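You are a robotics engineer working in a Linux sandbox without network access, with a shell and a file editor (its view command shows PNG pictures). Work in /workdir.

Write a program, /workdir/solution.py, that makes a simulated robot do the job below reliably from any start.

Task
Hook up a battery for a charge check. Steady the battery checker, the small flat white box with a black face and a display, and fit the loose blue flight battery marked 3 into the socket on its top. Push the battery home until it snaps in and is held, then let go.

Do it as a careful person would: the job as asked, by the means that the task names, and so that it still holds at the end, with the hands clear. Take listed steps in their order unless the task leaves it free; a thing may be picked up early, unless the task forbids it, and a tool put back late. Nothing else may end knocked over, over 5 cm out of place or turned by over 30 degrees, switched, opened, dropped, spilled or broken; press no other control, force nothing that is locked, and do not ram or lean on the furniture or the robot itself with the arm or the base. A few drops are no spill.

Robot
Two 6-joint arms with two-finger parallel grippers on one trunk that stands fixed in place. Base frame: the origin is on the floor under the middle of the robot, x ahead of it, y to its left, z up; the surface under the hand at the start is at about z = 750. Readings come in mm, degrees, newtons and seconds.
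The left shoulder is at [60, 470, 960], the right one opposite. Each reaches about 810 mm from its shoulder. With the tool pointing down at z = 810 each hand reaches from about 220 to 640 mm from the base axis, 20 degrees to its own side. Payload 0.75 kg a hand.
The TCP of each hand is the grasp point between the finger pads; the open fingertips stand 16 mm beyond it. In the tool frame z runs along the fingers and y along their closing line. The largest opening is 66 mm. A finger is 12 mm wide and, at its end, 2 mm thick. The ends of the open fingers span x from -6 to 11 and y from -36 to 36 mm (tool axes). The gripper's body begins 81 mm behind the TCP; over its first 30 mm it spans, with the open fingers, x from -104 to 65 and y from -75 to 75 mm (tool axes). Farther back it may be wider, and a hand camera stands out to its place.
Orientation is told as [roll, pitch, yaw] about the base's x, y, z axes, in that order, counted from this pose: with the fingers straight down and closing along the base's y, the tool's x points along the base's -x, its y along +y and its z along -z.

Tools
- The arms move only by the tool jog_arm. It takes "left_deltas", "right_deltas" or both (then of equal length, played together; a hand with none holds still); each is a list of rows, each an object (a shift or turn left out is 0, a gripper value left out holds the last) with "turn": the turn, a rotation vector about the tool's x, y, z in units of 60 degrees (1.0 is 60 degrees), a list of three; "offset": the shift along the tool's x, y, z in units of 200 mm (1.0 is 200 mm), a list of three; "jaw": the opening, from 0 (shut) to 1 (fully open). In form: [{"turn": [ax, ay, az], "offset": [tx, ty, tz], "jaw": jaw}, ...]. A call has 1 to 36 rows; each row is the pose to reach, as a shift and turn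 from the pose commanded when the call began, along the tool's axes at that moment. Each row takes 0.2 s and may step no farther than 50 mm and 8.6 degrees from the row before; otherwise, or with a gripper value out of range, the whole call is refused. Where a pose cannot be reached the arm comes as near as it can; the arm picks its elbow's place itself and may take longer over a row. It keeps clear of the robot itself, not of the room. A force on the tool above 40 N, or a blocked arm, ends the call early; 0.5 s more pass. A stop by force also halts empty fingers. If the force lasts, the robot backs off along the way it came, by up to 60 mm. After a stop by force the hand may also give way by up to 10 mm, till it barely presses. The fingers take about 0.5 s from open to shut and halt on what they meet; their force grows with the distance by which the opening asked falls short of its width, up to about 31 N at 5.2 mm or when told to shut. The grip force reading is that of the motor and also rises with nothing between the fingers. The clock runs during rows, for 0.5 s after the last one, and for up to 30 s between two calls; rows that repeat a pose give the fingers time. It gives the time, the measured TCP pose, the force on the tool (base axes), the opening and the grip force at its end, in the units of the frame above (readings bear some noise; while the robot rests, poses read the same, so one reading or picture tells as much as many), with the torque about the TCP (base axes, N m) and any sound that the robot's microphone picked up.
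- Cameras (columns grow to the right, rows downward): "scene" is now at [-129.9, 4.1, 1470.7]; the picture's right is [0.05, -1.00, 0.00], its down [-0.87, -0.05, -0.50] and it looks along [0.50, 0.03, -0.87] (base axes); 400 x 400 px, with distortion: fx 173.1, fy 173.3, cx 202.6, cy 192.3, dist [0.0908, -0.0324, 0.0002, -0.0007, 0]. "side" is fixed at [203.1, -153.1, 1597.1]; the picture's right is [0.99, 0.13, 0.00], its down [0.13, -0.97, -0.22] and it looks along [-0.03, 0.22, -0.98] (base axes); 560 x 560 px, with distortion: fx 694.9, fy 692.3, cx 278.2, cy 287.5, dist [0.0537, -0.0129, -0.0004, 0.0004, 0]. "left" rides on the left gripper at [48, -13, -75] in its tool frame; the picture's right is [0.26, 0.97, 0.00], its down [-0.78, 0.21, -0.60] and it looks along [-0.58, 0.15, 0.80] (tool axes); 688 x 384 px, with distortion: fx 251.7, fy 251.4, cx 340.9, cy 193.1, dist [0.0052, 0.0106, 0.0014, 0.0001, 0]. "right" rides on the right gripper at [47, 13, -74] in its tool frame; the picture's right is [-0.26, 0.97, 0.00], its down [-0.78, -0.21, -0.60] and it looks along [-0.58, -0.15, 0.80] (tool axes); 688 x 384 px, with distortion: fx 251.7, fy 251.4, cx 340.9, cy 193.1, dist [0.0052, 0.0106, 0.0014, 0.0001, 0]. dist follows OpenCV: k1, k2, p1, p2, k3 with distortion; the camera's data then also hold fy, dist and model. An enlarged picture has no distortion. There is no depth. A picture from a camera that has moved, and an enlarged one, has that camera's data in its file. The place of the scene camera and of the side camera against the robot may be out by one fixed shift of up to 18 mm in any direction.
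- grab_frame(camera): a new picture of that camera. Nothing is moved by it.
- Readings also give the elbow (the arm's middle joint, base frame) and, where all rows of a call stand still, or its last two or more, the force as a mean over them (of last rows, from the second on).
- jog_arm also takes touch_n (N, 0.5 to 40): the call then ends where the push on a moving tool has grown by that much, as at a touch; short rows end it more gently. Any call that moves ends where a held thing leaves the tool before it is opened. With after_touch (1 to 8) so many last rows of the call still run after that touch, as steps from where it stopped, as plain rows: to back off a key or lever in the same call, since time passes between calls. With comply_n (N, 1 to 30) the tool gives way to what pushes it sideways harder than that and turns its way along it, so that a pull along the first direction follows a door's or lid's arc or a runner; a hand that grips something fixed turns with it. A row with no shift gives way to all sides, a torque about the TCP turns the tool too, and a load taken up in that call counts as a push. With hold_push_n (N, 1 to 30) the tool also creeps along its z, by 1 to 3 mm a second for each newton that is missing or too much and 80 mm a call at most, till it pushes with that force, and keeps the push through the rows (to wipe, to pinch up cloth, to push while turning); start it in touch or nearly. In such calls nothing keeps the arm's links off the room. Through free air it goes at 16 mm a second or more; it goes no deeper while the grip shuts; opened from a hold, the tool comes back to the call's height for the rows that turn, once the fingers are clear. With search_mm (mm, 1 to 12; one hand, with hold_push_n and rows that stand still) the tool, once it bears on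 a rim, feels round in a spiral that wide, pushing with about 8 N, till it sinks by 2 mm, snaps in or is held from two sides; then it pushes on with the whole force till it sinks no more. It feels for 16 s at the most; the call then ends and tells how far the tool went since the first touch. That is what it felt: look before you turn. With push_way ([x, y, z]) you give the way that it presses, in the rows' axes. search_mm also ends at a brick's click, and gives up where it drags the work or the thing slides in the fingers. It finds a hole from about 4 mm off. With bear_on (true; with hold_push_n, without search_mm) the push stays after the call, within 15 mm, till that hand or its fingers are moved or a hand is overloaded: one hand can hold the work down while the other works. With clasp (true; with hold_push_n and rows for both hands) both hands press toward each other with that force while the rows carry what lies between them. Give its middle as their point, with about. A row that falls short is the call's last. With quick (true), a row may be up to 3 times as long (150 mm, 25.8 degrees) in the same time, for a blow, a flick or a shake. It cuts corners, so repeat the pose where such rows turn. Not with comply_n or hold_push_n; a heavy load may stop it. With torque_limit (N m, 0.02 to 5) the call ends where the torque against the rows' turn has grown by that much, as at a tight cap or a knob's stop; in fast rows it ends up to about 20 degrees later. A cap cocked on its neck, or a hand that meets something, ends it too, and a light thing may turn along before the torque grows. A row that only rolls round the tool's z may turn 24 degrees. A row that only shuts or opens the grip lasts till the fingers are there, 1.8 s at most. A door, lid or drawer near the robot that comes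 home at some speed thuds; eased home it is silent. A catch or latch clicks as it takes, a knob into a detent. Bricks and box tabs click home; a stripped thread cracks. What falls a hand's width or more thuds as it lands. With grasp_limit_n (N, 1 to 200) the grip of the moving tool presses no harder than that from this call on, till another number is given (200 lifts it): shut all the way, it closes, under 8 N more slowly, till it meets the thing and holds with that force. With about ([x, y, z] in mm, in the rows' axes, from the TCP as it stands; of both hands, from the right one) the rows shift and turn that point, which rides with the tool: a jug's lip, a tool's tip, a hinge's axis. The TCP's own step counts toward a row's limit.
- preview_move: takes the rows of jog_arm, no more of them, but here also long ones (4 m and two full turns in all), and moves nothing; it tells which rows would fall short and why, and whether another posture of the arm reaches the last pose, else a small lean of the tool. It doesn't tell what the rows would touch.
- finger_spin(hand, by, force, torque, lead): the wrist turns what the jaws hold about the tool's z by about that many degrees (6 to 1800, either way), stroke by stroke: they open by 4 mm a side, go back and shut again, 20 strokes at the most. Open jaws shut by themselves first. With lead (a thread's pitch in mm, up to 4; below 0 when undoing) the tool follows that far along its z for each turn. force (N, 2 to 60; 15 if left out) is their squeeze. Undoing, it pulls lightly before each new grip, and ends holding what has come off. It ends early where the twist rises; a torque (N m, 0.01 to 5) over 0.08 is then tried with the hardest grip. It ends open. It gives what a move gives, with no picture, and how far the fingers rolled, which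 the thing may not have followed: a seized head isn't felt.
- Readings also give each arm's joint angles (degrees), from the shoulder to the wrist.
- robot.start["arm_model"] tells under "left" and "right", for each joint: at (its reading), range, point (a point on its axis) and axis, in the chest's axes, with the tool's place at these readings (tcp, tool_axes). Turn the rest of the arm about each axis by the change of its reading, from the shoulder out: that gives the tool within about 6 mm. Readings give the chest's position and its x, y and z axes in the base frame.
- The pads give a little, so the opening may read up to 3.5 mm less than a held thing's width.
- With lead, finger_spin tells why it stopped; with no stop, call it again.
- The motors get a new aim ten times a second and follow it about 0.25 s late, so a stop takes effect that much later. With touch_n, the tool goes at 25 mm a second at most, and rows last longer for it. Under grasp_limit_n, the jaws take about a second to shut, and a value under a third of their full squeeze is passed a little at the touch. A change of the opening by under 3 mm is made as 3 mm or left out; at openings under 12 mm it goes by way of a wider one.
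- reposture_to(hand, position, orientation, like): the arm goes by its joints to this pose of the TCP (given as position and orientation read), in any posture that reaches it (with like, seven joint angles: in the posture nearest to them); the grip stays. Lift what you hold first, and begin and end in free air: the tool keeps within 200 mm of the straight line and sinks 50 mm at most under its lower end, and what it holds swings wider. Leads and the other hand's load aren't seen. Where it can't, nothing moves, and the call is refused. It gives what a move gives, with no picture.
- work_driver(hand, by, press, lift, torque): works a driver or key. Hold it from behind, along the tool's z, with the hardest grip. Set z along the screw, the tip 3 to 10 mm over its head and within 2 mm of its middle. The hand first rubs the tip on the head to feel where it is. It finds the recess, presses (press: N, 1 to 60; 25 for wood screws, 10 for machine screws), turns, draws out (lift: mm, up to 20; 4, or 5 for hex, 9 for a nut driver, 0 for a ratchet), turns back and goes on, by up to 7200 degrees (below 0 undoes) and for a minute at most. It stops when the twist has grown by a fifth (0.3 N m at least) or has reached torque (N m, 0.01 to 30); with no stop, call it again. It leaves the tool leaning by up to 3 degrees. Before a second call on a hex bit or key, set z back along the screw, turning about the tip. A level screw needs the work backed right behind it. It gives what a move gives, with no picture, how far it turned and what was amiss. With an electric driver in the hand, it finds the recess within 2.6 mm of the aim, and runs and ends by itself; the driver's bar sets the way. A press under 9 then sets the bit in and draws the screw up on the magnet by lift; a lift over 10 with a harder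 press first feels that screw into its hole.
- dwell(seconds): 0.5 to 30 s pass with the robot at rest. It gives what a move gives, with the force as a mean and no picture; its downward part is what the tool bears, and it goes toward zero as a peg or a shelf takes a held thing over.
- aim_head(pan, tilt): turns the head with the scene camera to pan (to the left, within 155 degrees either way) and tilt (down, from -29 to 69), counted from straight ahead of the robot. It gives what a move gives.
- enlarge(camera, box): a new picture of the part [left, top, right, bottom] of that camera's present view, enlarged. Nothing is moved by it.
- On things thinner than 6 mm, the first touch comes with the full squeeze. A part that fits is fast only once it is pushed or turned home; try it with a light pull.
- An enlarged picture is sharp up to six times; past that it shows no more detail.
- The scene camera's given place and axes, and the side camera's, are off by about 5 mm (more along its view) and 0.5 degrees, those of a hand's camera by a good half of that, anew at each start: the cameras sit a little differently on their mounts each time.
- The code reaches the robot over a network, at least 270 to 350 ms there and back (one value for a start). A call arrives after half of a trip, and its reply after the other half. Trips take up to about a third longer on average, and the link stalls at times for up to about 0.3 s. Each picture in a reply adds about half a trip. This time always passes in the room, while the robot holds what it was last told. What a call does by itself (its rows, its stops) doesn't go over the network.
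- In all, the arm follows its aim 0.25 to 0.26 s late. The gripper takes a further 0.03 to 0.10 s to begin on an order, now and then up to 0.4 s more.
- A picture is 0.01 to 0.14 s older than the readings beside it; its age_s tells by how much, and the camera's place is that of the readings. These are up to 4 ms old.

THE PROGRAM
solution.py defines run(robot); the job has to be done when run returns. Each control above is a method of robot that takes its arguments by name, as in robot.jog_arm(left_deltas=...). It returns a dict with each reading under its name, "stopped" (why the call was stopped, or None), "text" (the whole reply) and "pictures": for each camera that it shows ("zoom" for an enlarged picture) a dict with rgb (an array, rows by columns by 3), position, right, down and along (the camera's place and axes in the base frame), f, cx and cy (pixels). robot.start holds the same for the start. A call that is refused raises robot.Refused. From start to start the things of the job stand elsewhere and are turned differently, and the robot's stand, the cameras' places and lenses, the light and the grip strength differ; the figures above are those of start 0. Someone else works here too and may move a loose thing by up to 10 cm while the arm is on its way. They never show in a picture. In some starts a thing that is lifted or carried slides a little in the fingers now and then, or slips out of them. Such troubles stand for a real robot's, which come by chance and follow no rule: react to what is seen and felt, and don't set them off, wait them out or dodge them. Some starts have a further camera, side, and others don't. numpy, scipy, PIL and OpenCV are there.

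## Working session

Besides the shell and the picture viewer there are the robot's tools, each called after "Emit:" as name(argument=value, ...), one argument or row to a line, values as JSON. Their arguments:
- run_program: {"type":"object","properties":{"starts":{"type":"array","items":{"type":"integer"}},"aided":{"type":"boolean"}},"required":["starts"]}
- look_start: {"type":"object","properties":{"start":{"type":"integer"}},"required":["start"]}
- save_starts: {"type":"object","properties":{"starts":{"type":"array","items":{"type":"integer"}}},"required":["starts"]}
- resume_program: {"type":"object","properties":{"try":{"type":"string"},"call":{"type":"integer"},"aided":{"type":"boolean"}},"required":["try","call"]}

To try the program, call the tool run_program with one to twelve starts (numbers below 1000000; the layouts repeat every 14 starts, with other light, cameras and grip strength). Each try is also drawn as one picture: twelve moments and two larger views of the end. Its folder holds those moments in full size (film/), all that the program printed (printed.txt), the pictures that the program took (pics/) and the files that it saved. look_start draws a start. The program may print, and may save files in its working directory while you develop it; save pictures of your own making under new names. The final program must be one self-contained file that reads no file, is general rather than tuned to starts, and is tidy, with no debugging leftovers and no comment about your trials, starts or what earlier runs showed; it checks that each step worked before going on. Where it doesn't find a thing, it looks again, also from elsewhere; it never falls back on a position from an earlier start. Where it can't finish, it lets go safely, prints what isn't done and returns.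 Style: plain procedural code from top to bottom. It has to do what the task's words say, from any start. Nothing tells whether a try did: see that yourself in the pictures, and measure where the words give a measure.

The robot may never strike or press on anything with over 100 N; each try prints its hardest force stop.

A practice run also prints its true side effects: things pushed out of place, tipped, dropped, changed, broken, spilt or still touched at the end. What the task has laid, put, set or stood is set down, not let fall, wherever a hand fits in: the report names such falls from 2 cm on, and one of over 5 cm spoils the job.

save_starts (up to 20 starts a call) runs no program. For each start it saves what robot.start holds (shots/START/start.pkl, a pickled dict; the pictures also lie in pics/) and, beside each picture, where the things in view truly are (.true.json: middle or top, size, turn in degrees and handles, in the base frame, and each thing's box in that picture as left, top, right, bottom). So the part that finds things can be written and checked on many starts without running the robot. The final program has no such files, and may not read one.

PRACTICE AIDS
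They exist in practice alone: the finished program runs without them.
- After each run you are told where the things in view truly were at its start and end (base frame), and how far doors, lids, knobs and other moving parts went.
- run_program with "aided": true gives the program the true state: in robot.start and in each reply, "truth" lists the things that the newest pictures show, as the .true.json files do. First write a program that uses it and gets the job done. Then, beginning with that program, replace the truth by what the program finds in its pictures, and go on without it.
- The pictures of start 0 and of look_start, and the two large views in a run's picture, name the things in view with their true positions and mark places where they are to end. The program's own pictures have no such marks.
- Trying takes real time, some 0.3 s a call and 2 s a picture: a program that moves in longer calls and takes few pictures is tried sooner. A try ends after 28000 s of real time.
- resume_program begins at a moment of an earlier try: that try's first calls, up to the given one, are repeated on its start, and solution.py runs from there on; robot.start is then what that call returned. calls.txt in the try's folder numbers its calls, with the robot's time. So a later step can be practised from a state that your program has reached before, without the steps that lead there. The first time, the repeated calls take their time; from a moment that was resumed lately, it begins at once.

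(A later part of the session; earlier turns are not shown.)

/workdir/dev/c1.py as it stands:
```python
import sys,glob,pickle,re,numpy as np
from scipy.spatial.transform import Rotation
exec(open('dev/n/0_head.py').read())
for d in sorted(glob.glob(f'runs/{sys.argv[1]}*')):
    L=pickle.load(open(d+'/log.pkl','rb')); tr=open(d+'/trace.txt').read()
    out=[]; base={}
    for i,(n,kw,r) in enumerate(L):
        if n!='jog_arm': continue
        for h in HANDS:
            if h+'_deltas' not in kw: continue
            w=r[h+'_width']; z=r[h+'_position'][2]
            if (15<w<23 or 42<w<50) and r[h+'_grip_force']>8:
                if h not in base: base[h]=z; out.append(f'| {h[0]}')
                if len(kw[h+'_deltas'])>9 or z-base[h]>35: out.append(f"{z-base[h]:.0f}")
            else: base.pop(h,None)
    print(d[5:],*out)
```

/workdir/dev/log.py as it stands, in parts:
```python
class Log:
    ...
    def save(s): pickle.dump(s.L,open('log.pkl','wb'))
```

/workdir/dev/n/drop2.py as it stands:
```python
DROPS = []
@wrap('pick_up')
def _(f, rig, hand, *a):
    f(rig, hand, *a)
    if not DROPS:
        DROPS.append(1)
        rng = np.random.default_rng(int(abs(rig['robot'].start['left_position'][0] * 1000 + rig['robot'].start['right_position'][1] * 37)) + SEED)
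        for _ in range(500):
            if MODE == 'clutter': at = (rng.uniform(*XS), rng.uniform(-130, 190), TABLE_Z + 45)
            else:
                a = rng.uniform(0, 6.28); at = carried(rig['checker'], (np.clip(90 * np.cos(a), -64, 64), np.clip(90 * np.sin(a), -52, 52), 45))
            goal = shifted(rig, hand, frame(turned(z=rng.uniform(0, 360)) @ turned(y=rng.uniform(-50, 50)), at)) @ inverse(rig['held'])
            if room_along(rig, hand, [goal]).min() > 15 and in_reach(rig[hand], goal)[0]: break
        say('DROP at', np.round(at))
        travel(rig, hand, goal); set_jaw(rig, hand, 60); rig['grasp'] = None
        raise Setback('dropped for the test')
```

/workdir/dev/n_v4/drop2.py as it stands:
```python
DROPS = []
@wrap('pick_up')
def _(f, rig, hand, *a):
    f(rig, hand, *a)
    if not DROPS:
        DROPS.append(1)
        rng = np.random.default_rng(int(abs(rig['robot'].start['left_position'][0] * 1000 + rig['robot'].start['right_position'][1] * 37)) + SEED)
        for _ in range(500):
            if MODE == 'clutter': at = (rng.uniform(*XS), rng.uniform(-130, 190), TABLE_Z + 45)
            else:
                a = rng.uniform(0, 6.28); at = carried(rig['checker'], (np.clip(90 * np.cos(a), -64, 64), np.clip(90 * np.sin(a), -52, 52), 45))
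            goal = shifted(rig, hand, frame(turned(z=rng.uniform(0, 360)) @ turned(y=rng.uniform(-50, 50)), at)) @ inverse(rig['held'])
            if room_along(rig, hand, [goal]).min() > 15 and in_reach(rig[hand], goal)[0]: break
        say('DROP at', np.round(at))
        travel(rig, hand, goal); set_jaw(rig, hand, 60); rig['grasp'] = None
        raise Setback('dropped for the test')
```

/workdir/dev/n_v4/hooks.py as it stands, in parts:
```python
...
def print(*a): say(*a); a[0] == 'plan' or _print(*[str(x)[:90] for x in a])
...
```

```bash
cd /workdir; sed -i 's/TABLE_Z + 45)/TABLE_Z + HEIGHT)/; s/, 52), 45))/, 52), HEIGHT))/' dev/n/drop2.py; grep -c HEIGHT dev/n/drop2.py; (cat dev/n/[0-4]*.py dev/n/hooks.py; echo "SEED=5; MODE='checker'; XS=(405,430); HEIGHT=58"; cat dev/n/drop2.py) > solution.py; python3 -c "import solution"; rm -f trace.txt
```

```text
2
```

Emit:
run_program(
  starts=[158,161,162,163,164],
)

```text
start 158: the program ran to its end; ended at 354 s after 188 calls; force stops 0; side effects: none; picture: runs/040_start158/film.png
truly, at the start (base frame, mm): battery checker middle [276.0, -23.0, 764.0], turned 129.0 degrees; bench scale tare button middle [474.0, -105.0, 769.0], slid to -0.0 (shut 0.0, open 2.0); white remote elevator stick middle [515.0, 280.0, 803.0], turned to 0.0 degrees (shut 0.0, open 22.0); number 3 flight battery middle [300.0, 150.0, 754.0], turned -90.0 degrees; white remote right steering trim button middle [496.0, 279.0, 786.0], slid to -0.0 (shut 0.0, open 1.0); white remote left steering trim button middle [495.0, 293.0, 786.0], slid to -0.0 (shut 0.0, open 1.0); white remote aileron gimbal middle [515.0, 280.0, 786.0], turned to 0.0 degrees (shut -22.0, open 22.0); white remote flight mode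 switch middle [490.0, 325.0, 787.0], slid to 4.0 (shut 0.0, open 8.0); white remote power button middle [508.0, 326.0, 786.0], slid to -0.0 (shut 0.0, open 1.0); white remote throttle stick middle [502.0, 369.0, 802.0], turned to -0.0 degrees (shut 0.0, open 32.0); remote control middle [488.0, 324.0, 768.0], turned -85.0 degrees; bench scale middle [560.0, -50.0, 759.0], turned -90.0 degrees; white remote rudder gimbal middle [508.0, 369.0, 786.0], turned to 0.0 degrees (shut -22.0, open 22.0); balsa sheet middle [540.0, -280.0, 753.0], turned -96.0 degrees; balsa offcut middle [689.0, 6.0, 753.0], turned -98.0 degrees; starboard sport plane propeller middle [717.0, 228.0, 796.0], turned to -0.0 degrees (shut 0.0, open 360.0)
truly, at the end (base frame, mm): battery checker middle [277.0, -23.0, 764.0], turned 129.0 degrees; white remote flight mode switch middle [490.0, 325.0, 787.0], slid to 4.0 (shut 0.0, open 8.0); white remote elevator stick middle [515.0, 280.0, 803.0], turned to 0.0 degrees (shut 0.0, open 22.0); white remote throttle stick middle [502.0, 369.0, 802.0], turned to -0.0 degrees (shut 0.0, open 32.0); white remote power button middle [508.0, 326.0, 786.0], slid to -0.0 (shut 0.0, open 1.0); remote control middle [488.0, 324.0, 768.0], turned -85.0 degrees; white remote aileron gimbal middle [515.0, 280.0, 786.0], turned to 0.0 degrees (shut -22.0, open 22.0); white remote rudder gimbal middle [508.0, 369.0, 786.0], turned to 0.0 degrees (shut -22.0, open 22.0); bench scale tare button middle [474.0, -105.0, 769.0], slid to -0.0 (shut 0.0, open 2.0); balsa sheet middle [540.0, -280.0, 753.0], turned -96.0 degrees; plywood doubler middle [475.0, -480.0, 751.0], turned -79.0 degrees; number 3 flight battery middle [261.0, -1.0, 775.0], turned 128.0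 degrees; bench scale middle [560.0, -50.0, 759.0], turned -90.0 degrees; sanding block middle [620.0, -450.0, 765.0], turned -10.0 degrees; foam offcut middle [474.0, -584.0, 753.0], turned -70.0 degrees; spare wing panel middle [695.0, -280.0, 754.0], turned -90.0 degrees
truly, parts that move: bench scale tare button slides from 0 (shut) to 2 (open) mm: -0 at the start, -0 to -0 on the way, -0 at the end; white remote elevator stick turns from 0 (shut) to 22 (open) degrees: 0 at the start, 0 to 0 on the way, 0 at the end; white remote right steering trim button slides from 0 (shut) to 1 (open) mm: -0 at the start, -0 to -0 on the way, -0 at the end; white remote left steering trim button slides from 0 (shut) to 1 (open) mm: -0 at the start, -0 to -0 on the way, -0 at the end; white remote aileron gimbal turns from -22 (shut) to 22 (open) degrees: 0 at the start, 0 to 0 on the way, 0 at the end; white remote flight mode switch slides from 0 (shut) to 8 (open) mm: 4 at the start, 4 to 4 on the way, 4 at the end; white remote power button slides from 0 (shut) to 1 (open) mm: -0 at the start, -0 to -0 on the way, -0 at the end; white remote throttle stick turns from 0 (shut) to 32 (open) degrees: -0 at the start, -0 to -0 on the way, -0 at the end
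Setback: dropped for the test
The battery is home and held, and the display shows its charge.
cpu 40

start 161: the program ran to its end; ended at 382 s after 196 calls; force stops 0; side effects: none; picture: runs/040_start161/film.png
truly, at the start (base frame, mm): battery checker middle [380.0, -37.0, 764.0], turned 178.0 degrees; white remote elevator stick middle [515.0, 230.0, 803.0], turned to 0.0 degrees (shut 0.0, open 22.0); white remote flight mode switch middle [490.0, 275.0, 787.0], slid to 4.0 (shut 0.0, open 8.0); white remote throttle stick middle [502.0, 319.0, 802.0], turned to -0.0 degrees (shut 0.0, open 32.0); white remote power button middle [508.0, 276.0, 786.0], slid to -0.0 (shut 0.0, open 1.0); white remote aileron gimbal middle [515.0, 230.0, 786.0], turned to 0.0 degrees (shut -22.0, open 22.0); remote control middle [488.0, 274.0, 768.0], turned -85.0 degrees; number 3 flight battery middle [300.0, 100.0, 754.0], turned -90.0 degrees; white remote rudder gimbal middle [508.0, 319.0, 786.0], turned to 0.0 degrees (shut -22.0, open 22.0); bench scale tare button middle [474.0, -155.0, 769.0], slid to -0.0 (shut 0.0, open 2.0); bench scale middle [560.0, -100.0, 759.0], turned -90.0 degrees; balsa sheet middle [540.0, -330.0, 753.0], turned -96.0 degrees; starboard sport plane propeller middle [717.0, 178.0, 796.0], turned to -0.0 degrees (shut 0.0, open 360.0)
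truly, at the end (base frame, mm): battery checker middle [381.0, -38.0, 764.0], turned 179.0 degrees; white remote flight mode switch middle [490.0, 275.0, 787.0], slid to 4.0 (shut 0.0, open 8.0); white remote throttle stick middle [502.0, 319.0, 802.0], turned to -0.0 degrees (shut 0.0, open 32.0); white remote elevator stick middle [515.0, 230.0, 803.0], turned to 0.0 degrees (shut 0.0, open 22.0); white remote power button middle [508.0, 276.0, 786.0], slid to -0.0 (shut 0.0, open 1.0); remote control middle [488.0, 274.0, 768.0], turned -85.0 degrees; white remote rudder gimbal middle [508.0, 319.0, 786.0], turned to 0.0 degrees (shut -22.0, open 22.0); white remote aileron gimbal middle [515.0, 230.0, 786.0], turned to 0.0 degrees (shut -22.0, open 22.0); bench scale tare button middle [474.0, -155.0, 769.0], slid to -0.0 (shut 0.0, open 2.0); balsa sheet middle [540.0, -330.0, 753.0], turned -96.0 degrees; number 3 flight battery middle [353.0, -36.0, 775.0], turned 179.0 degrees; bench scale middle [560.0, -100.0, 759.0], turned -90.0 degrees; plywood doubler middle [475.0, -530.0, 751.0], turned -79.0 degrees; spare wing panel middle [695.0, -330.0, 754.0], turned -90.0 degrees; sanding block middle [620.0, -500.0, 765.0], turned -10.0 degrees; foam offcut middle [474.0, -634.0, 753.0], turned -70.0 degrees
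truly, parts that move: white remote elevator stick turns from 0 (shut) to 22 (open) degrees: 0 at the start, 0 to 0 on the way, 0 at the end; white remote flight mode switch slides from 0 (shut) to 8 (open) mm: 4 at the start, 4 to 4 on the way, 4 at the end; white remote throttle stick turns from 0 (shut) to 32 (open) degrees: -0 at the start, -0 to -0 on the way, -0 at the end; white remote power button slides from 0 (shut) to 1 (open) mm: -0 at the start, -0 to -0 on the way, -0 at the end; white remote aileron gimbal turns from -22 (shut) to 22 (open) degrees: 0 at the start, 0 to 0 on the way, 0 at the end; white remote rudder gimbal turns from -22 (shut) to 22 (open) degrees: 0 at the start, 0 to 0 on the way, 0 at the end; bench scale tare button slides from 0 (shut) to 2 (open) mm: -0 at the start, -0 to -0 on the way, -0 at the end; starboard sport plane propeller turns from 0 (shut) to 360 (open) degrees: -0 at the start, -0 to -0 on the way, -0 at the end
Setback: dropped for the test
The battery is home and held, and the display shows its charge.
cpu 63

start 162: the program ran to its end; ended at 358 s after 192 calls; force stops 0; side effects: none; picture: runs/040_start162/film.png
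truly, at the start (base frame, mm): battery checker middle [264.0, -70.0, 764.0], turned 50.0 degrees; number 3 flight battery middle [350.0, 50.0, 754.0], turned -90.0 degrees; white remote elevator stick middle [565.0, 180.0, 803.0], turned to 0.0 degrees (shut 0.0, open 22.0); white remote flight mode switch middle [540.0, 225.0, 787.0], slid to 4.0 (shut 0.0, open 8.0); white remote aileron gimbal middle [565.0, 180.0, 786.0], turned to 0.0 degrees (shut -22.0, open 22.0); white remote power button middle [558.0, 226.0, 786.0], slid to -0.0 (shut 0.0, open 1.0); remote control middle [538.0, 224.0, 768.0], turned -85.0 degrees; white remote throttle stick middle [552.0, 269.0, 802.0], turned to -0.0 degrees (shut 0.0, open 32.0); bench scale tare button middle [524.0, -205.0, 769.0], slid to -0.0 (shut 0.0, open 2.0); white remote rudder gimbal middle [558.0, 269.0, 786.0], turned to 0.0 degrees (shut -22.0, open 22.0); bench scale middle [610.0, -150.0, 759.0], turned -90.0 degrees; balsa sheet middle [590.0, -380.0, 753.0], turned -96.0 degrees; starboard sport plane propeller middle [767.0, 128.0, 796.0], turned to -0.0 degrees (shut 0.0, open 360.0); port sport plane propeller middle [761.0, 0.0, 796.0], turned to -0.0 degrees (shut 0.0, open 360.0)
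truly, at the end (base frame, mm): battery checker middle [265.0, -70.0, 764.0], turned 49.0 degrees; white remote throttle stick middle [552.0, 269.0, 802.0], turned to -0.0 degrees (shut 0.0, open 32.0); white remote flight mode switch middle [540.0, 225.0, 787.0], slid to 4.0 (shut 0.0, open 8.0); bench scale tare button middle [524.0, -205.0, 769.0], slid to -0.0 (shut 0.0, open 2.0); white remote rudder gimbal middle [558.0, 269.0, 786.0], turned to 0.0 degrees (shut -22.0, open 22.0); remote control middle [538.0, 224.0, 768.0], turned -85.0 degrees; white remote power button middle [558.0, 226.0, 786.0], slid to -0.0 (shut 0.0, open 1.0); number 3 flight battery middle [285.0, -50.0, 775.0], turned 50.0 degrees; white remote elevator stick middle [565.0, 180.0, 803.0], turned to 0.0 degrees (shut 0.0, open 22.0); white remote aileron gimbal middle [565.0, 180.0, 786.0], turned to 0.0 degrees (shut -22.0, open 22.0); balsa sheet middle [590.0, -380.0, 753.0], turned -96.0 degrees; bench scale middle [610.0, -150.0, 759.0], turned -90.0 degrees; plywood doubler middle [525.0, -580.0, 751.0], turned -79.0 degrees; instruction leaflet middle [608.0, 544.0, 750.0], its own corners [[508.0, 614.0, 750.0], [508.0, 474.0, 750.0], [708.0, 474.0, 750.0], [708.0, 614.0, 750.0]], 100% lying open; port propeller middle [663.0, 516.0, 795.0], turned to 0.0 degrees (shut 0.0, open 360.0); spare wing panel middle [745.0, -380.0, 754.0], turned -90.0 degrees
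truly, parts that move: white remote elevator stick turns from 0 (shut) to 22 (open) degrees: 0 at the start, 0 to 0 on the way, 0 at the end; white remote flight mode switch slides from 0 (shut) to 8 (open) mm: 4 at the start, 4 to 4 on the way, 4 at the end; white remote aileron gimbal turns from -22 (shut) to 22 (open) degrees: 0 at the start, 0 to 0 on the way, 0 at the end; white remote power button slides from 0 (shut) to 1 (open) mm: -0 at the start, -0 to -0 on the way, -0 at the end; white remote throttle stick turns from 0 (shut) to 32 (open) degrees: -0 at the start, -0 to -0 on the way, -0 at the end; bench scale tare button slides from 0 (shut) to 2 (open) mm: -0 at the start, -0 to -0 on the way, -0 at the end; white remote rudder gimbal turns from -22 (shut) to 22 (open) degrees: 0 at the start, 0 to 0 on the way, 0 at the end; starboard sport plane propeller turns from 0 (shut) to 360 (open) degrees: -0 at the start, -0 to -0 on the way, -0 at the end
Setback: dropped for the test
The battery is home and held, and the display shows its charge.
cpu 46

start 163: the program ran to its end; ended at 545 s after 283 calls; force stops 0; side effects: none; picture: runs/040_start163/film.png
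truly, at the start (base frame, mm): battery checker middle [367.0, -2.0, 764.0], turned 56.0 degrees; white remote elevator stick middle [515.0, 230.0, 803.0], turned to 0.0 degrees (shut 0.0, open 22.0); white remote left steering trim button middle [495.0, 243.0, 786.0], slid to -0.0 (shut 0.0, open 1.0); white remote right steering trim button middle [496.0, 229.0, 786.0], slid to -0.0 (shut 0.0, open 1.0); white remote flight mode switch middle [490.0, 275.0, 787.0], slid to 4.0 (shut 0.0, open 8.0); white remote throttle stick middle [502.0, 319.0, 802.0], turned to -0.0 degrees (shut 0.0, open 32.0); white remote nose-up trim button middle [503.0, 253.0, 786.0], slid to -0.0 (shut 0.0, open 1.0); white remote aileron gimbal middle [515.0, 230.0, 786.0], turned to 0.0 degrees (shut -22.0, open 22.0); white remote power button middle [508.0, 276.0, 786.0], slid to -0.0 (shut 0.0, open 1.0); white remote nose-down trim button middle [516.0, 256.0, 786.0], slid to -0.0 (shut 0.0, open 1.0); white remote right turning trim button middle [489.0, 308.0, 786.0], slid to -0.0 (shut 0.0, open 1.0); white remote light button middle [499.0, 299.0, 786.0], slid to -0.0 (shut 0.0, open 1.0); white remote left turning trim button middle [488.0, 321.0, 786.0], slid to -0.0 (shut 0.0, open 1.0); white remote rate button middle [512.0, 298.0, 786.0], slid to -0.0 (shut 0.0, open 1.0); white remote rudder gimbal middle [508.0, 319.0, 786.0], turned to 0.0 degrees (shut -22.0, open 22.0); remote control middle [488.0, 274.0, 768.0], turned -85.0 degrees
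truly, at the end (base frame, mm): battery checker middle [368.0, -2.0, 764.0], turned 55.0 degrees; white remote flight mode switch middle [490.0, 275.0, 787.0], slid to 4.0 (shut 0.0, open 8.0); white remote right turning trim button middle [489.0, 308.0, 786.0], slid to -0.0 (shut 0.0, open 1.0); white remote throttle stick middle [502.0, 319.0, 802.0], turned to -0.0 degrees (shut 0.0, open 32.0); white remote left turning trim button middle [488.0, 321.0, 786.0], slid to -0.0 (shut 0.0, open 1.0); white remote left steering trim button middle [495.0, 243.0, 786.0], slid to -0.0 (shut 0.0, open 1.0); white remote light button middle [499.0, 299.0, 786.0], slid to -0.0 (shut 0.0, open 1.0); white remote right steering trim button middle [496.0, 229.0, 786.0], slid to -0.0 (shut 0.0, open 1.0); white remote nose-up trim button middle [503.0, 253.0, 786.0], slid to -0.0 (shut 0.0, open 1.0); remote control middle [488.0, 274.0, 768.0], turned -85.0 degrees; white remote power button middle [508.0, 276.0, 786.0], slid to -0.0 (shut 0.0, open 1.0); white remote elevator stick middle [515.0, 230.0, 803.0], turned to 0.0 degrees (shut 0.0, open 22.0); white remote rudder gimbal middle [508.0, 319.0, 786.0], turned to 0.0 degrees (shut -22.0, open 22.0); white remote rate button middle [512.0, 298.0, 786.0], slid to -0.0 (shut 0.0, open 1.0); white remote nose-down trim button middle [516.0, 256.0, 786.0], slid to -0.0 (shut 0.0, open 1.0); white remote aileron gimbal middle [515.0, 230.0, 786.0], turned to 0.0 degrees (shut -22.0, open 22.0)
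truly, parts that move: white remote elevator stick turns from 0 (shut) to 22 (open) degrees: 0 at the start, 0 to 0 on the way, 0 at the end; white remote left steering trim button slides from 0 (shut) to 1 (open) mm: -0 at the start, -0 to -0 on the way, -0 at the end; white remote right steering trim button slides from 0 (shut) to 1 (open) mm: -0 at the start, -0 to -0 on the way, -0 at the end; white remote flight mode switch slides from 0 (shut) to 8 (open) mm: 4 at the start, 4 to 4 on the way, 4 at the end; white remote throttle stick turns from 0 (shut) to 32 (open) degrees: -0 at the start, -0 to -0 on the way, -0 at the end; white remote nose-up trim button slides from 0 (shut) to 1 (open) mm: -0 at the start, -0 to -0 on the way, -0 at the end; white remote aileron gimbal turns from -22 (shut) to 22 (open) degrees: 0 at the start, 0 to 0 on the way, 0 at the end; white remote power button slides from 0 (shut) to 1 (open) mm: -0 at the start, -0 to -0 on the way, -0 at the end
Setback: dropped for the test
The battery is home and held, and the display shows its charge.
cpu 82

start 164: the program ran to its end; ended at 342 s after 180 calls; force stops 0; side effects: none; picture: runs/040_start164/film.png
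truly, at the start (base frame, mm): battery checker middle [349.0, 19.0, 764.0], turned -152.0 degrees; white remote throttle stick middle [502.0, 369.0, 802.0], turned to -0.0 degrees (shut 0.0, open 32.0); white remote flight mode switch middle [490.0, 326.0, 787.0], slid to 4.0 (shut 0.0, open 8.0); white remote elevator stick middle [515.0, 280.0, 803.0], turned to 0.0 degrees (shut 0.0, open 22.0); white remote power button middle [508.0, 326.0, 786.0], slid to -0.0 (shut 0.0, open 1.0); remote control middle [488.0, 324.0, 768.0], turned -85.0 degrees; white remote aileron gimbal middle [515.0, 280.0, 786.0], turned to 0.0 degrees (shut -22.0, open 22.0); bench scale tare button middle [474.0, -105.0, 769.0], slid to -0.0 (shut 0.0, open 2.0); number 3 flight battery middle [300.0, 150.0, 754.0], turned -90.0 degrees; bench scale middle [560.0, -50.0, 759.0], turned -90.0 degrees; port propeller middle [613.0, 616.0, 795.0], turned to 0.0 degrees (shut 0.0, open 360.0); starboard sport plane propeller middle [717.0, 228.0, 796.0], turned to -0.0 degrees (shut 0.0, open 360.0); instruction leaflet middle [558.0, 644.0, 750.0], its own corners [[458.0, 714.0, 750.0], [458.0, 574.0, 750.0], [658.0, 575.0, 750.0], [658.0, 715.0, 750.0]], 100% lying open; charger mode switch middle [764.0, 359.0, 788.0], slid to 0.0 (shut 0.0, open 12.0); charger stop button middle [764.0, 386.0, 785.0], slid to -0.0 (shut 0.0, open 1.0); charger start button middle [764.0, 410.0, 785.0], slid to -0.0 (shut 0.0, open 1.0)
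truly, at the end (base frame, mm): battery checker middle [351.0, 20.0, 764.0], turned -152.0 degrees; white remote flight mode switch middle [490.0, 326.0, 787.0], slid to 4.0 (shut 0.0, open 8.0); white remote elevator stick middle [515.0, 280.0, 803.0], turned to 0.0 degrees (shut 0.0, open 22.0); white remote throttle stick middle [502.0, 369.0, 802.0], turned to -0.0 degrees (shut 0.0, open 32.0); remote control middle [488.0, 324.0, 768.0], turned -85.0 degrees; white remote power button middle [508.0, 326.0, 786.0], slid to -0.0 (shut 0.0, open 1.0); white remote aileron gimbal middle [515.0, 280.0, 786.0], turned to 0.0 degrees (shut -22.0, open 22.0); balsa sheet middle [540.0, -280.0, 753.0], turned -96.0 degrees; bench scale tare button middle [474.0, -105.0, 769.0], slid to -0.0 (shut 0.0, open 2.0); plywood doubler middle [475.0, -480.0, 751.0], turned -79.0 degrees; number 3 flight battery middle [326.0, 9.0, 775.0], turned -151.0 degrees; balsa offcut middle [615.0, -395.0, 753.0], turned -15.0 degrees; bench scale middle [560.0, -50.0, 759.0], turned -90.0 degrees; sanding block middle [620.0, -450.0, 765.0], turned -10.0 degrees; foam offcut middle [475.0, -584.0, 753.0], turned -70.0 degrees; spare wing panel middle [695.0, -280.0, 754.0], turned -90.0 degrees
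truly, parts that move: white remote throttle stick turns from 0 (shut) to 32 (open) degrees: -0 at the start, -0 to -0 on the way, -0 at the end; white remote flight mode switch slides from 0 (shut) to 8 (open) mm: 4 at the start, 4 to 4 on the way, 4 at the end; white remote elevator stick turns from 0 (shut) to 22 (open) degrees: 0 at the start, 0 to 0 on the way, 0 at the end; white remote power button slides from 0 (shut) to 1 (open) mm: -0 at the start, -0 to -0 on the way, -0 at the end; white remote aileron gimbal turns from -22 (shut) to 22 (open) degrees: 0 at the start, 0 to 0 on the way, 0 at the end; bench scale tare button slides from 0 (shut) to 2 (open) mm: -0 at the start, -0 to -0 on the way, -0 at the end; port propeller turns from 0 (shut) to 360 (open) degrees: 0 at the start, 0 to 0 on the way, 0 at the end; starboard sport plane propeller turns from 0 (shut) to 360 (open) degrees: -0 at the start, -0 to -0 on the way, -0 at the end
Setback: dropped for the test
The battery is home and held, and the display shows its charge.
cpu 40
```

```bash
cd /workdir; python3 dev/c1.py 040 | cut -c1-160; grep -E "heard" runs/040_start163/trace.txt; grep -E "LIT" runs/040_start163/trace.txt | tail -1 | cut -c1-200; python3 - <<'E'
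from PIL import Image
im=Image.open('/workdir/runs/040_start163/film.png').convert('RGB'); print(im.size)
w,h=im.size; im=im.crop((0,int(h*0.55),w,h)); im.thumbnail((1200,600)); im.save('/tmp/m.jpg',quality=90)
E
```

```text
040_start158 | l 54 50 50 | l 52 53 61 58 54 | l 56 60 53 53
040_start161 | l 55 52 51 | l 54 58 57 56 28 | l 55 60 60 54 53
040_start162 | l 55 53 54 | r 55 55 59 52 | l 54 56 55 35
040_start163 | l 54 57 | l 55 54 53 | l 55 64 | l 54 59 | l 54 59 56
040_start164 | l 55 55 | l 56 57 62 50 | r 53 56 54 55 38
   ! 267 ['heard: snap']
81 c274 t517 left C0.95 B0.92 C [371.3  -1.3 751.6] 53.5 rel [-0.1 -1.9  0.8] [-0.9  0.8  0.2] tip [ 0.8 -5.3 37. ] F [ 0.2  0.1 -6.8] LIT
(1280, 1000)
```

View /tmp/m.jpg

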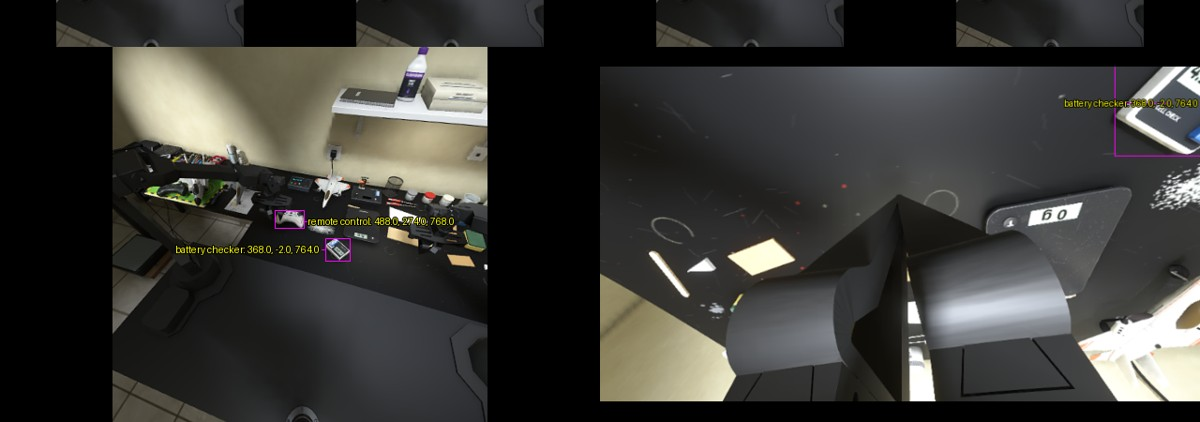

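```bash
cd /workdir; (cat dev/n/[0-4]*.py dev/n/hooks.py; echo "SEED=3; MODE='clutter'; XS=(395,425); HEIGHT=56"; cat dev/n/drop2.py) > solution.py; python3 -c "import solution"; rm -f trace.txt
```

```text
(no output)
```

Emit:
run_program(
  starts=[123,165,169,170,173],
)

```text
start 123: the program ran to its end; ended at 247 s after 127 calls; force stops 0; side effects: none; picture: runs/041_start123/film.png
truly, at the start (base frame, mm): battery checker middle [370.0, -35.0, 764.0], turned 158.0 degrees; bench scale tare button middle [474.0, -205.0, 769.0], slid to -0.0 (shut 0.0, open 2.0); bench scale middle [560.0, -150.0, 759.0], turned -90.0 degrees; number 3 flight battery middle [300.0, 50.0, 754.0], turned -90.0 degrees; white remote elevator stick middle [515.0, 180.0, 803.0], turned to 0.0 degrees (shut 0.0, open 22.0); white remote right steering trim button middle [496.0, 179.0, 786.0], slid to -0.0 (shut 0.0, open 1.0); white remote left steering trim button middle [495.0, 193.0, 786.0], slid to -0.0 (shut 0.0, open 1.0); white remote flight mode switch middle [490.0, 225.0, 787.0], slid to 4.0 (shut 0.0, open 8.0); white remote nose-up trim button middle [503.0, 203.0, 786.0], slid to -0.0 (shut 0.0, open 1.0); white remote aileron gimbal middle [515.0, 180.0, 786.0], turned to 0.0 degrees (shut -22.0, open 22.0); white remote nose-down trim button middle [516.0, 206.0, 786.0], slid to -0.0 (shut 0.0, open 1.0); white remote power button middle [508.0, 226.0, 786.0], slid to -0.0 (shut 0.0, open 1.0); white remote throttle stick middle [502.0, 269.0, 802.0], turned to -0.0 degrees (shut 0.0, open 32.0); remote control middle [488.0, 224.0, 768.0], turned -85.0 degrees; white remote rudder gimbal middle [508.0, 269.0, 786.0], turned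 to 0.0 degrees (shut -22.0, open 22.0); balsa sheet middle [540.0, -380.0, 753.0], turned -96.0 degrees
truly, at the end (base frame, mm): battery checker middle [373.0, -33.0, 764.0], turned 157.0 degrees; white remote throttle stick middle [502.0, 269.0, 802.0], turned to -0.0 degrees (shut 0.0, open 32.0); white remote flight mode switch middle [490.0, 225.0, 787.0], slid to 4.0 (shut 0.0, open 8.0); white remote rudder gimbal middle [508.0, 269.0, 786.0], turned to 0.0 degrees (shut -22.0, open 22.0); bench scale tare button middle [474.0, -205.0, 769.0], slid to -0.0 (shut 0.0, open 2.0); remote control middle [488.0, 224.0, 768.0], turned -85.0 degrees; white remote power button middle [508.0, 226.0, 786.0], slid to -0.0 (shut 0.0, open 1.0); white remote elevator stick middle [515.0, 180.0, 803.0], turned to 0.0 degrees (shut 0.0, open 22.0); white remote aileron gimbal middle [515.0, 180.0, 786.0], turned to 0.0 degrees (shut -22.0, open 22.0); balsa sheet middle [540.0, -380.0, 753.0], turned -96.0 degrees; number 3 flight battery middle [347.0, -21.0, 775.0], turned 158.0 degrees; bench scale middle [560.0, -150.0, 759.0], turned -90.0 degrees; plywood doubler middle [475.0, -580.0, 751.0], turned -79.0 degrees; port propeller middle [613.0, 516.0, 795.0], turned to 0.0 degrees (shut 0.0, open 360.0); instruction leaflet middle [558.0, 544.0, 750.0], its own corners [[458.0, 614.0, 750.0], [458.0, 474.0, 750.0], [658.0, 474.0, 750.0], [658.0, 614.0, 750.0]], 100% lying open; spare wing panel middle [695.0, -380.0, 754.0], turned -90.0 degrees
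truly, parts that move: bench scale tare button slides from 0 (shut) to 2 (open) mm: -0 at the start, -0 to -0 on the way, -0 at the end; white remote elevator stick turns from 0 (shut) to 22 (open) degrees: 0 at the start, 0 to 0 on the way, 0 at the end; white remote right steering trim button slides from 0 (shut) to 1 (open) mm: -0 at the start, -0 to -0 on the way, -0 at the end; white remote left steering trim button slides from 0 (shut) to 1 (open) mm: -0 at the start, -0 to -0 on the way, -0 at the end; white remote flight mode switch slides from 0 (shut) to 8 (open) mm: 4 at the start, 4 to 4 on the way, 4 at the end; white remote nose-up trim button slides from 0 (shut) to 1 (open) mm: -0 at the start, -0 to -0 on the way, -0 at the end; white remote aileron gimbal turns from -22 (shut) to 22 (open) degrees: 0 at the start, 0 to 0 on the way, 0 at the end; white remote nose-down trim button slides from 0 (shut) to 1 (open) mm: -0 at the start, -0 to -0 on the way, -0 at the end
Setback: dropped for the test
The battery is home and held, and the display shows its charge.
cpu 22

start 165: the program ran to its end; ended at 597 s after 318 calls; force stops 0; side effects: none; picture: runs/041_start165/film.png
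truly, at the start (base frame, mm): battery checker middle [370.0, -35.0, 764.0], turned 158.0 degrees; white remote elevator stick middle [515.0, 180.0, 803.0], turned to 0.0 degrees (shut 0.0, open 22.0); white remote right steering trim button middle [496.0, 179.0, 786.0], slid to -0.0 (shut 0.0, open 1.0); white remote left steering trim button middle [495.0, 193.0, 786.0], slid to -0.0 (shut 0.0, open 1.0); white remote flight mode switch middle [490.0, 225.0, 787.0], slid to 4.0 (shut 0.0, open 8.0); white remote nose-up trim button middle [503.0, 203.0, 786.0], slid to -0.0 (shut 0.0, open 1.0); white remote aileron gimbal middle [515.0, 180.0, 786.0], turned to 0.0 degrees (shut -22.0, open 22.0); white remote nose-down trim button middle [516.0, 206.0, 786.0], slid to -0.0 (shut 0.0, open 1.0); white remote power button middle [508.0, 226.0, 786.0], slid to -0.0 (shut 0.0, open 1.0); white remote throttle stick middle [502.0, 269.0, 802.0], turned to -0.0 degrees (shut 0.0, open 32.0); white remote right turning trim button middle [489.0, 258.0, 786.0], slid to -0.0 (shut 0.0, open 1.0); white remote light button middle [499.0, 249.0, 786.0], slid to -0.0 (shut 0.0, open 1.0); remote control middle [488.0, 224.0, 768.0], turned -85.0 degrees; white remote left turning trim button middle [488.0, 271.0, 786.0], slid to -0.0 (shut 0.0, open 1.0); white remote rate button middle [512.0, 248.0, 786.0], slid to -0.0 (shut 0.0, open 1.0); white remote rudder gimbal middle [508.0, 269.0, 786.0], turned to 0.0 degrees (shut -22.0, open 22.0)
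truly, at the end (base frame, mm): battery checker middle [341.0, -107.0, 764.0], turned 160.0 degrees; white remote left turning trim button middle [488.0, 271.0, 786.0], slid to -0.0 (shut 0.0, open 1.0); white remote throttle stick middle [502.0, 269.0, 802.0], turned to -0.0 degrees (shut 0.0, open 32.0); white remote right turning trim button middle [489.0, 258.0, 786.0], slid to -0.0 (shut 0.0, open 1.0); white remote flight mode switch middle [490.0, 225.0, 786.0], slid to 4.0 (shut 0.0, open 8.0); white remote rudder gimbal middle [508.0, 269.0, 786.0], turned to 0.0 degrees (shut -22.0, open 22.0); remote control middle [488.0, 224.0, 767.0], turned -85.0 degrees; white remote left steering trim button middle [495.0, 193.0, 786.0], slid to -0.0 (shut 0.0, open 1.0); white remote rate button middle [512.0, 248.0, 786.0], slid to -0.0 (shut 0.0, open 1.0); white remote power button middle [508.0, 226.0, 786.0], slid to -0.0 (shut 0.0, open 1.0); white remote nose-up trim button middle [503.0, 203.0, 786.0], slid to -0.0 (shut 0.0, open 1.0); number 3 flight battery middle [315.0, -96.0, 775.0], turned 159.0 degrees; white remote right steering trim button middle [496.0, 179.0, 786.0], slid to -0.0 (shut 0.0, open 1.0); white remote elevator stick middle [515.0, 180.0, 803.0], turned to 0.0 degrees (shut 0.0, open 22.0); white remote nose-down trim button middle [516.0, 206.0, 786.0], slid to -0.0 (shut 0.0, open 1.0); white remote aileron gimbal middle [515.0, 180.0, 786.0], turned to 0.0 degrees (shut -22.0, open 22.0)
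truly, parts that move: white remote elevator stick turns from 0 (shut) to 22 (open) degrees: 0 at the start, 0 to 0 on the way, 0 at the end; white remote right steering trim button slides from 0 (shut) to 1 (open) mm: -0 at the start, -0 to -0 on the way, -0 at the end; white remote left steering trim button slides from 0 (shut) to 1 (open) mm: -0 at the start, -0 to -0 on the way, -0 at the end; white remote flight mode switch slides from 0 (shut) to 8 (open) mm: 4 at the start, 4 to 4 on the way, 4 at the end; white remote nose-up trim button slides from 0 (shut) to 1 (open) mm: -0 at the start, -0 to -0 on the way, -0 at the end; white remote aileron gimbal turns from -22 (shut) to 22 (open) degrees: 0 at the start, 0 to 0 on the way, 0 at the end; white remote nose-down trim button slides from 0 (shut) to 1 (open) mm: -0 at the start, -0 to -0 on the way, -0 at the end; white remote power button slides from 0 (shut) to 1 (open) mm: -0 at the start, -0 to -0 on the way, -0 at the end
Setback: dropped for the test
Setback: the right camera does not find the checker where it was
The battery is home and held, and the display shows its charge.
cpu 88

start 169: the program ran to its end; ended at 378 s after 201 calls; force stops 0; side effects: none; picture: runs/041_start169/film.png
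truly, at the start (base frame, mm): battery checker middle [314.0, 24.0, 764.0], turned 177.0 degrees; white remote throttle stick middle [452.0, 369.0, 802.0], turned to -0.0 degrees (shut 0.0, open 32.0); white remote elevator stick middle [465.0, 280.0, 803.0], turned to 0.0 degrees (shut 0.0, open 22.0); white remote rate button middle [462.0, 348.0, 786.0], slid to -0.0 (shut 0.0, open 1.0); white remote rudder gimbal middle [458.0, 369.0, 786.0], turned to 0.0 degrees (shut -22.0, open 22.0); white remote light button middle [449.0, 349.0, 786.0], slid to -0.0 (shut 0.0, open 1.0); white remote power button middle [458.0, 326.0, 786.0], slid to -0.0 (shut 0.0, open 1.0); white remote right turning trim button middle [439.0, 358.0, 786.0], slid to -0.0 (shut 0.0, open 1.0); white remote flight mode switch middle [440.0, 325.0, 787.0], slid to 4.0 (shut 0.0, open 8.0); white remote left turning trim button middle [438.0, 371.0, 786.0], slid to -0.0 (shut 0.0, open 1.0); white remote nose-down trim button middle [466.0, 306.0, 786.0], slid to -0.0 (shut 0.0, open 1.0); white remote nose-up trim button middle [453.0, 303.0, 786.0], slid to -0.0 (shut 0.0, open 1.0); white remote left steering trim button middle [445.0, 293.0, 786.0], slid to -0.0 (shut 0.0, open 1.0); white remote aileron gimbal middle [465.0, 280.0, 786.0], turned to 0.0 degrees (shut -22.0, open 22.0); white remote right steering trim button middle [446.0, 279.0, 786.0], slid to -0.0 (shut 0.0, open 1.0); remote control middle [438.0, 324.0, 768.0], turned -85.0 degrees
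truly, at the end (base frame, mm): battery checker middle [338.0, -37.0, 764.0], turned 173.0 degrees; white remote elevator stick middle [465.0, 280.0, 803.0], turned to 0.0 degrees (shut 0.0, open 22.0); white remote left steering trim button middle [445.0, 293.0, 786.0], slid to -0.0 (shut 0.0, open 1.0); white remote right steering trim button middle [446.0, 279.0, 786.0], slid to -0.0 (shut 0.0, open 1.0); white remote flight mode switch middle [440.0, 325.0, 787.0], slid to 4.0 (shut 0.0, open 8.0); white remote nose-up trim button middle [453.0, 303.0, 786.0], slid to -0.0 (shut 0.0, open 1.0); white remote aileron gimbal middle [465.0, 280.0, 786.0], turned to 0.0 degrees (shut -22.0, open 22.0); white remote right turning trim button middle [439.0, 358.0, 786.0], slid to -0.0 (shut 0.0, open 1.0); white remote throttle stick middle [452.0, 369.0, 802.0], turned to -0.0 degrees (shut 0.0, open 32.0); white remote power button middle [458.0, 326.0, 786.0], slid to -0.0 (shut 0.0, open 1.0); white remote nose-down trim button middle [466.0, 306.0, 786.0], slid to -0.0 (shut 0.0, open 1.0); white remote light button middle [449.0, 349.0, 786.0], slid to -0.0 (shut 0.0, open 1.0); white remote left turning trim button middle [438.0, 371.0, 786.0], slid to -0.0 (shut 0.0, open 1.0); remote control middle [438.0, 324.0, 768.0], turned -85.0 degrees; white remote rate button middle [462.0, 348.0, 786.0], slid to -0.0 (shut 0.0, open 1.0); white remote rudder gimbal middle [458.0, 369.0, 786.0], turned to 0.0 degrees (shut -22.0, open 22.0)
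truly, parts that move: white remote throttle stick turns from 0 (shut) to 32 (open) degrees: -0 at the start, -0 to -0 on the way, -0 at the end; white remote elevator stick turns from 0 (shut) to 22 (open) degrees: 0 at the start, 0 to 0 on the way, 0 at the end; white remote rate button slides from 0 (shut) to 1 (open) mm: -0 at the start, -0 to -0 on the way, -0 at the end; white remote rudder gimbal turns from -22 (shut) to 22 (open) degrees: 0 at the start, 0 to 0 on the way, 0 at the end; white remote light button slides from 0 (shut) to 1 (open) mm: -0 at the start, -0 to -0 on the way, -0 at the end; white remote power button slides from 0 (shut) to 1 (open) mm: -0 at the start, -0 to -0 on the way, -0 at the end; white remote right turning trim button slides from 0 (shut) to 1 (open) mm: -0 at the start, -0 to -0 on the way, -0 at the end; white remote flight mode switch slides from 0 (shut) to 8 (open) mm: 4 at the start, 4 to 4 on the way, 4 at the end
Setback: dropped for the test
Setback: the fingers have not shut on the battery
Setback: the right camera does not find the checker where it was
The battery is home and held, and the display shows its charge.
cpu 50

start 170: the program ran to its end; ended at 343 s after 180 calls; force stops 0; side effects: none; picture: runs/041_start170/film.png
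truly, at the start (base frame, mm): battery checker middle [292.0, -45.0, 764.0], turned 5.0 degrees; white remote elevator stick middle [515.0, 180.0, 803.0], turned to 0.0 degrees (shut 0.0, open 22.0); white remote right steering trim button middle [496.0, 179.0, 786.0], slid to -0.0 (shut 0.0, open 1.0); white remote left steering trim button middle [495.0, 193.0, 786.0], slid to -0.0 (shut 0.0, open 1.0); white remote flight mode switch middle [490.0, 225.0, 787.0], slid to 4.0 (shut 0.0, open 8.0); white remote nose-up trim button middle [503.0, 203.0, 786.0], slid to -0.0 (shut 0.0, open 1.0); white remote aileron gimbal middle [515.0, 180.0, 786.0], turned to 0.0 degrees (shut -22.0, open 22.0); white remote nose-down trim button middle [516.0, 206.0, 786.0], slid to -0.0 (shut 0.0, open 1.0); white remote power button middle [508.0, 226.0, 786.0], slid to -0.0 (shut 0.0, open 1.0); white remote throttle stick middle [502.0, 269.0, 802.0], turned to -0.0 degrees (shut 0.0, open 32.0); white remote right turning trim button middle [489.0, 258.0, 786.0], slid to -0.0 (shut 0.0, open 1.0); remote control middle [488.0, 224.0, 768.0], turned -85.0 degrees; white remote rudder gimbal middle [508.0, 269.0, 786.0], turned to 0.0 degrees (shut -22.0, open 22.0); number 3 flight battery middle [300.0, 50.0, 754.0], turned -90.0 degrees; bench scale tare button middle [474.0, -205.0, 769.0], slid to -0.0 (shut 0.0, open 2.0); starboard sport plane propeller middle [717.0, 128.0, 796.0], turned to -0.0 degrees (shut 0.0, open 360.0)
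truly, at the end (base frame, mm): battery checker middle [293.0, -44.0, 764.0], turned 8.0 degrees; white remote throttle stick middle [502.0, 269.0, 802.0], turned to -0.0 degrees (shut 0.0, open 32.0); white remote right turning trim button middle [489.0, 258.0, 786.0], slid to -0.0 (shut 0.0, open 1.0); white remote flight mode switch middle [490.0, 225.0, 787.0], slid to 4.0 (shut 0.0, open 8.0); bench scale tare button middle [474.0, -205.0, 769.0], slid to -0.0 (shut 0.0, open 2.0); white remote rudder gimbal middle [508.0, 269.0, 786.0], turned to 0.0 degrees (shut -22.0, open 22.0); remote control middle [488.0, 224.0, 768.0], turned -85.0 degrees; white remote power button middle [508.0, 226.0, 786.0], slid to -0.0 (shut 0.0, open 1.0); white remote right steering trim button middle [496.0, 179.0, 786.0], slid to -0.0 (shut 0.0, open 1.0); white remote elevator stick middle [515.0, 180.0, 803.0], turned to 0.0 degrees (shut 0.0, open 22.0); white remote aileron gimbal middle [515.0, 180.0, 786.0], turned to 0.0 degrees (shut -22.0, open 22.0); number 3 flight battery middle [321.0, -42.0, 775.0], turned 5.0 degrees; balsa sheet middle [540.0, -380.0, 753.0], turned -96.0 degrees; bench scale middle [560.0, -150.0, 759.0], turned -90.0 degrees; plywood doubler middle [475.0, -580.0, 751.0], turned -79.0 degrees; instruction leaflet middle [558.0, 544.0, 750.0], its own corners [[458.0, 614.0, 750.0], [458.0, 474.0, 750.0], [658.0, 474.0, 750.0], [658.0, 614.0, 750.0]], 100% lying open
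truly, parts that move: white remote elevator stick turns from 0 (shut) to 22 (open) degrees: 0 at the start, 0 to 0 on the way, 0 at the end; white remote right steering trim button slides from 0 (shut) to 1 (open) mm: -0 at the start, -0 to -0 on the way, -0 at the end; white remote left steering trim button slides from 0 (shut) to 1 (open) mm: -0 at the start, -0 to -0 on the way, -0 at the end; white remote flight mode switch slides from 0 (shut) to 8 (open) mm: 4 at the start, 4 to 4 on the way, 4 at the end; white remote nose-up trim button slides from 0 (shut) to 1 (open) mm: -0 at the start, -0 to -0 on the way, -0 at the end; white remote aileron gimbal turns from -22 (shut) to 22 (open) degrees: 0 at the start, 0 to 0 on the way, 0 at the end; white remote nose-down trim button slides from 0 (shut) to 1 (open) mm: -0 at the start, -0 to -0 on the way, -0 at the end; white remote power button slides from 0 (shut) to 1 (open) mm: -0 at the start, -0 to -0 on the way, -0 at the end
Setback: dropped for the test
The battery is home and held, and the display shows its charge.
cpu 51

start 173: the program ran to its end; ended at 262 s after 137 calls; force stops 0; side effects: none; picture: runs/041_start173/film.png
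truly, at the start (base frame, mm): battery checker middle [277.0, -29.0, 764.0], turned -74.0 degrees; bench scale tare button middle [474.0, -205.0, 769.0], slid to -0.0 (shut 0.0, open 2.0); white remote throttle stick middle [502.0, 269.0, 802.0], turned to -0.0 degrees (shut 0.0, open 32.0); bench scale middle [560.0, -150.0, 759.0], turned -90.0 degrees; white remote flight mode switch middle [490.0, 226.0, 787.0], slid to 4.0 (shut 0.0, open 8.0); white remote elevator stick middle [515.0, 180.0, 803.0], turned to 0.0 degrees (shut 0.0, open 22.0); white remote power button middle [508.0, 226.0, 786.0], slid to -0.0 (shut 0.0, open 1.0); white remote rudder gimbal middle [508.0, 270.0, 786.0], turned to 0.0 degrees (shut -22.0, open 22.0); white remote aileron gimbal middle [515.0, 180.0, 786.0], turned to 0.0 degrees (shut -22.0, open 22.0); remote control middle [488.0, 224.0, 768.0], turned -85.0 degrees; number 3 flight battery middle [300.0, 50.0, 754.0], turned -90.0 degrees; balsa sheet middle [540.0, -380.0, 753.0], turned -96.0 degrees; balsa offcut middle [689.0, -94.0, 753.0], turned -98.0 degrees; port sport plane propeller middle [711.0, 0.0, 796.0], turned to -0.0 degrees (shut 0.0, open 360.0); thrust stand switch middle [759.0, -205.0, 780.0], slid to 0.0 (shut 0.0, open 10.0); spare wing panel middle [695.0, -380.0, 754.0], turned -90.0 degrees
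truly, at the end (base frame, mm): battery checker middle [280.0, -29.0, 764.0], turned -72.0 degrees; white remote throttle stick middle [502.0, 269.0, 802.0], turned to -0.0 degrees (shut 0.0, open 32.0); white remote flight mode switch middle [490.0, 226.0, 787.0], slid to 4.0 (shut 0.0, open 8.0); white remote rudder gimbal middle [508.0, 270.0, 786.0], turned to 0.0 degrees (shut -22.0, open 22.0); remote control middle [488.0, 224.0, 768.0], turned -85.0 degrees; bench scale tare button middle [474.0, -205.0, 769.0], slid to -0.0 (shut 0.0, open 2.0); white remote power button middle [508.0, 226.0, 786.0], slid to -0.0 (shut 0.0, open 1.0); white remote elevator stick middle [515.0, 180.0, 803.0], turned to 0.0 degrees (shut 0.0, open 22.0); white remote aileron gimbal middle [515.0, 180.0, 786.0], turned to 0.0 degrees (shut -22.0, open 22.0); number 3 flight battery middle [286.0, -56.0, 775.0], turned -73.0 degrees; balsa sheet middle [540.0, -380.0, 753.0], turned -96.0 degrees; bench scale middle [560.0, -150.0, 759.0], turned -90.0 degrees; plywood doubler middle [475.0, -580.0, 751.0], turned -79.0 degrees; instruction leaflet middle [558.0, 544.0, 750.0], its own corners [[458.0, 614.0, 750.0], [458.0, 474.0, 750.0], [658.0, 475.0, 750.0], [658.0, 615.0, 750.0]], 100% lying open; spare wing panel middle [695.0, -380.0, 754.0], turned -90.0 degrees; sanding block middle [620.0, -550.0, 765.0], turned -10.0 degrees
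truly, parts that move: bench scale tare button slides from 0 (shut) to 2 (open) mm: -0 at the start, -0 to -0 on the way, -0 at the end; white remote throttle stick turns from 0 (shut) to 32 (open) degrees: -0 at the start, -0 to -0 on the way, -0 at the end; white remote flight mode switch slides from 0 (shut) to 8 (open) mm: 4 at the start, 4 to 4 on the way, 4 at the end; white remote elevator stick turns from 0 (shut) to 22 (open) degrees: 0 at the start, 0 to 0 on the way, 0 at the end; white remote power button slides from 0 (shut) to 1 (open) mm: -0 at the start, -0 to -0 on the way, -0 at the end; white remote rudder gimbal turns from -22 (shut) to 22 (open) degrees: 0 at the start, 0 to 0 on the way, 0 at the end; white remote aileron gimbal turns from -22 (shut) to 22 (open) degrees: 0 at the start, 0 to 0 on the way, 0 at the end; port sport plane propeller turns from 0 (shut) to 360 (open) degrees: -0 at the start, -0 to -0 on the way, -0 at the end
Setback: dropped for the test
The battery is home and held, and the display shows its charge.
cpu 36
```

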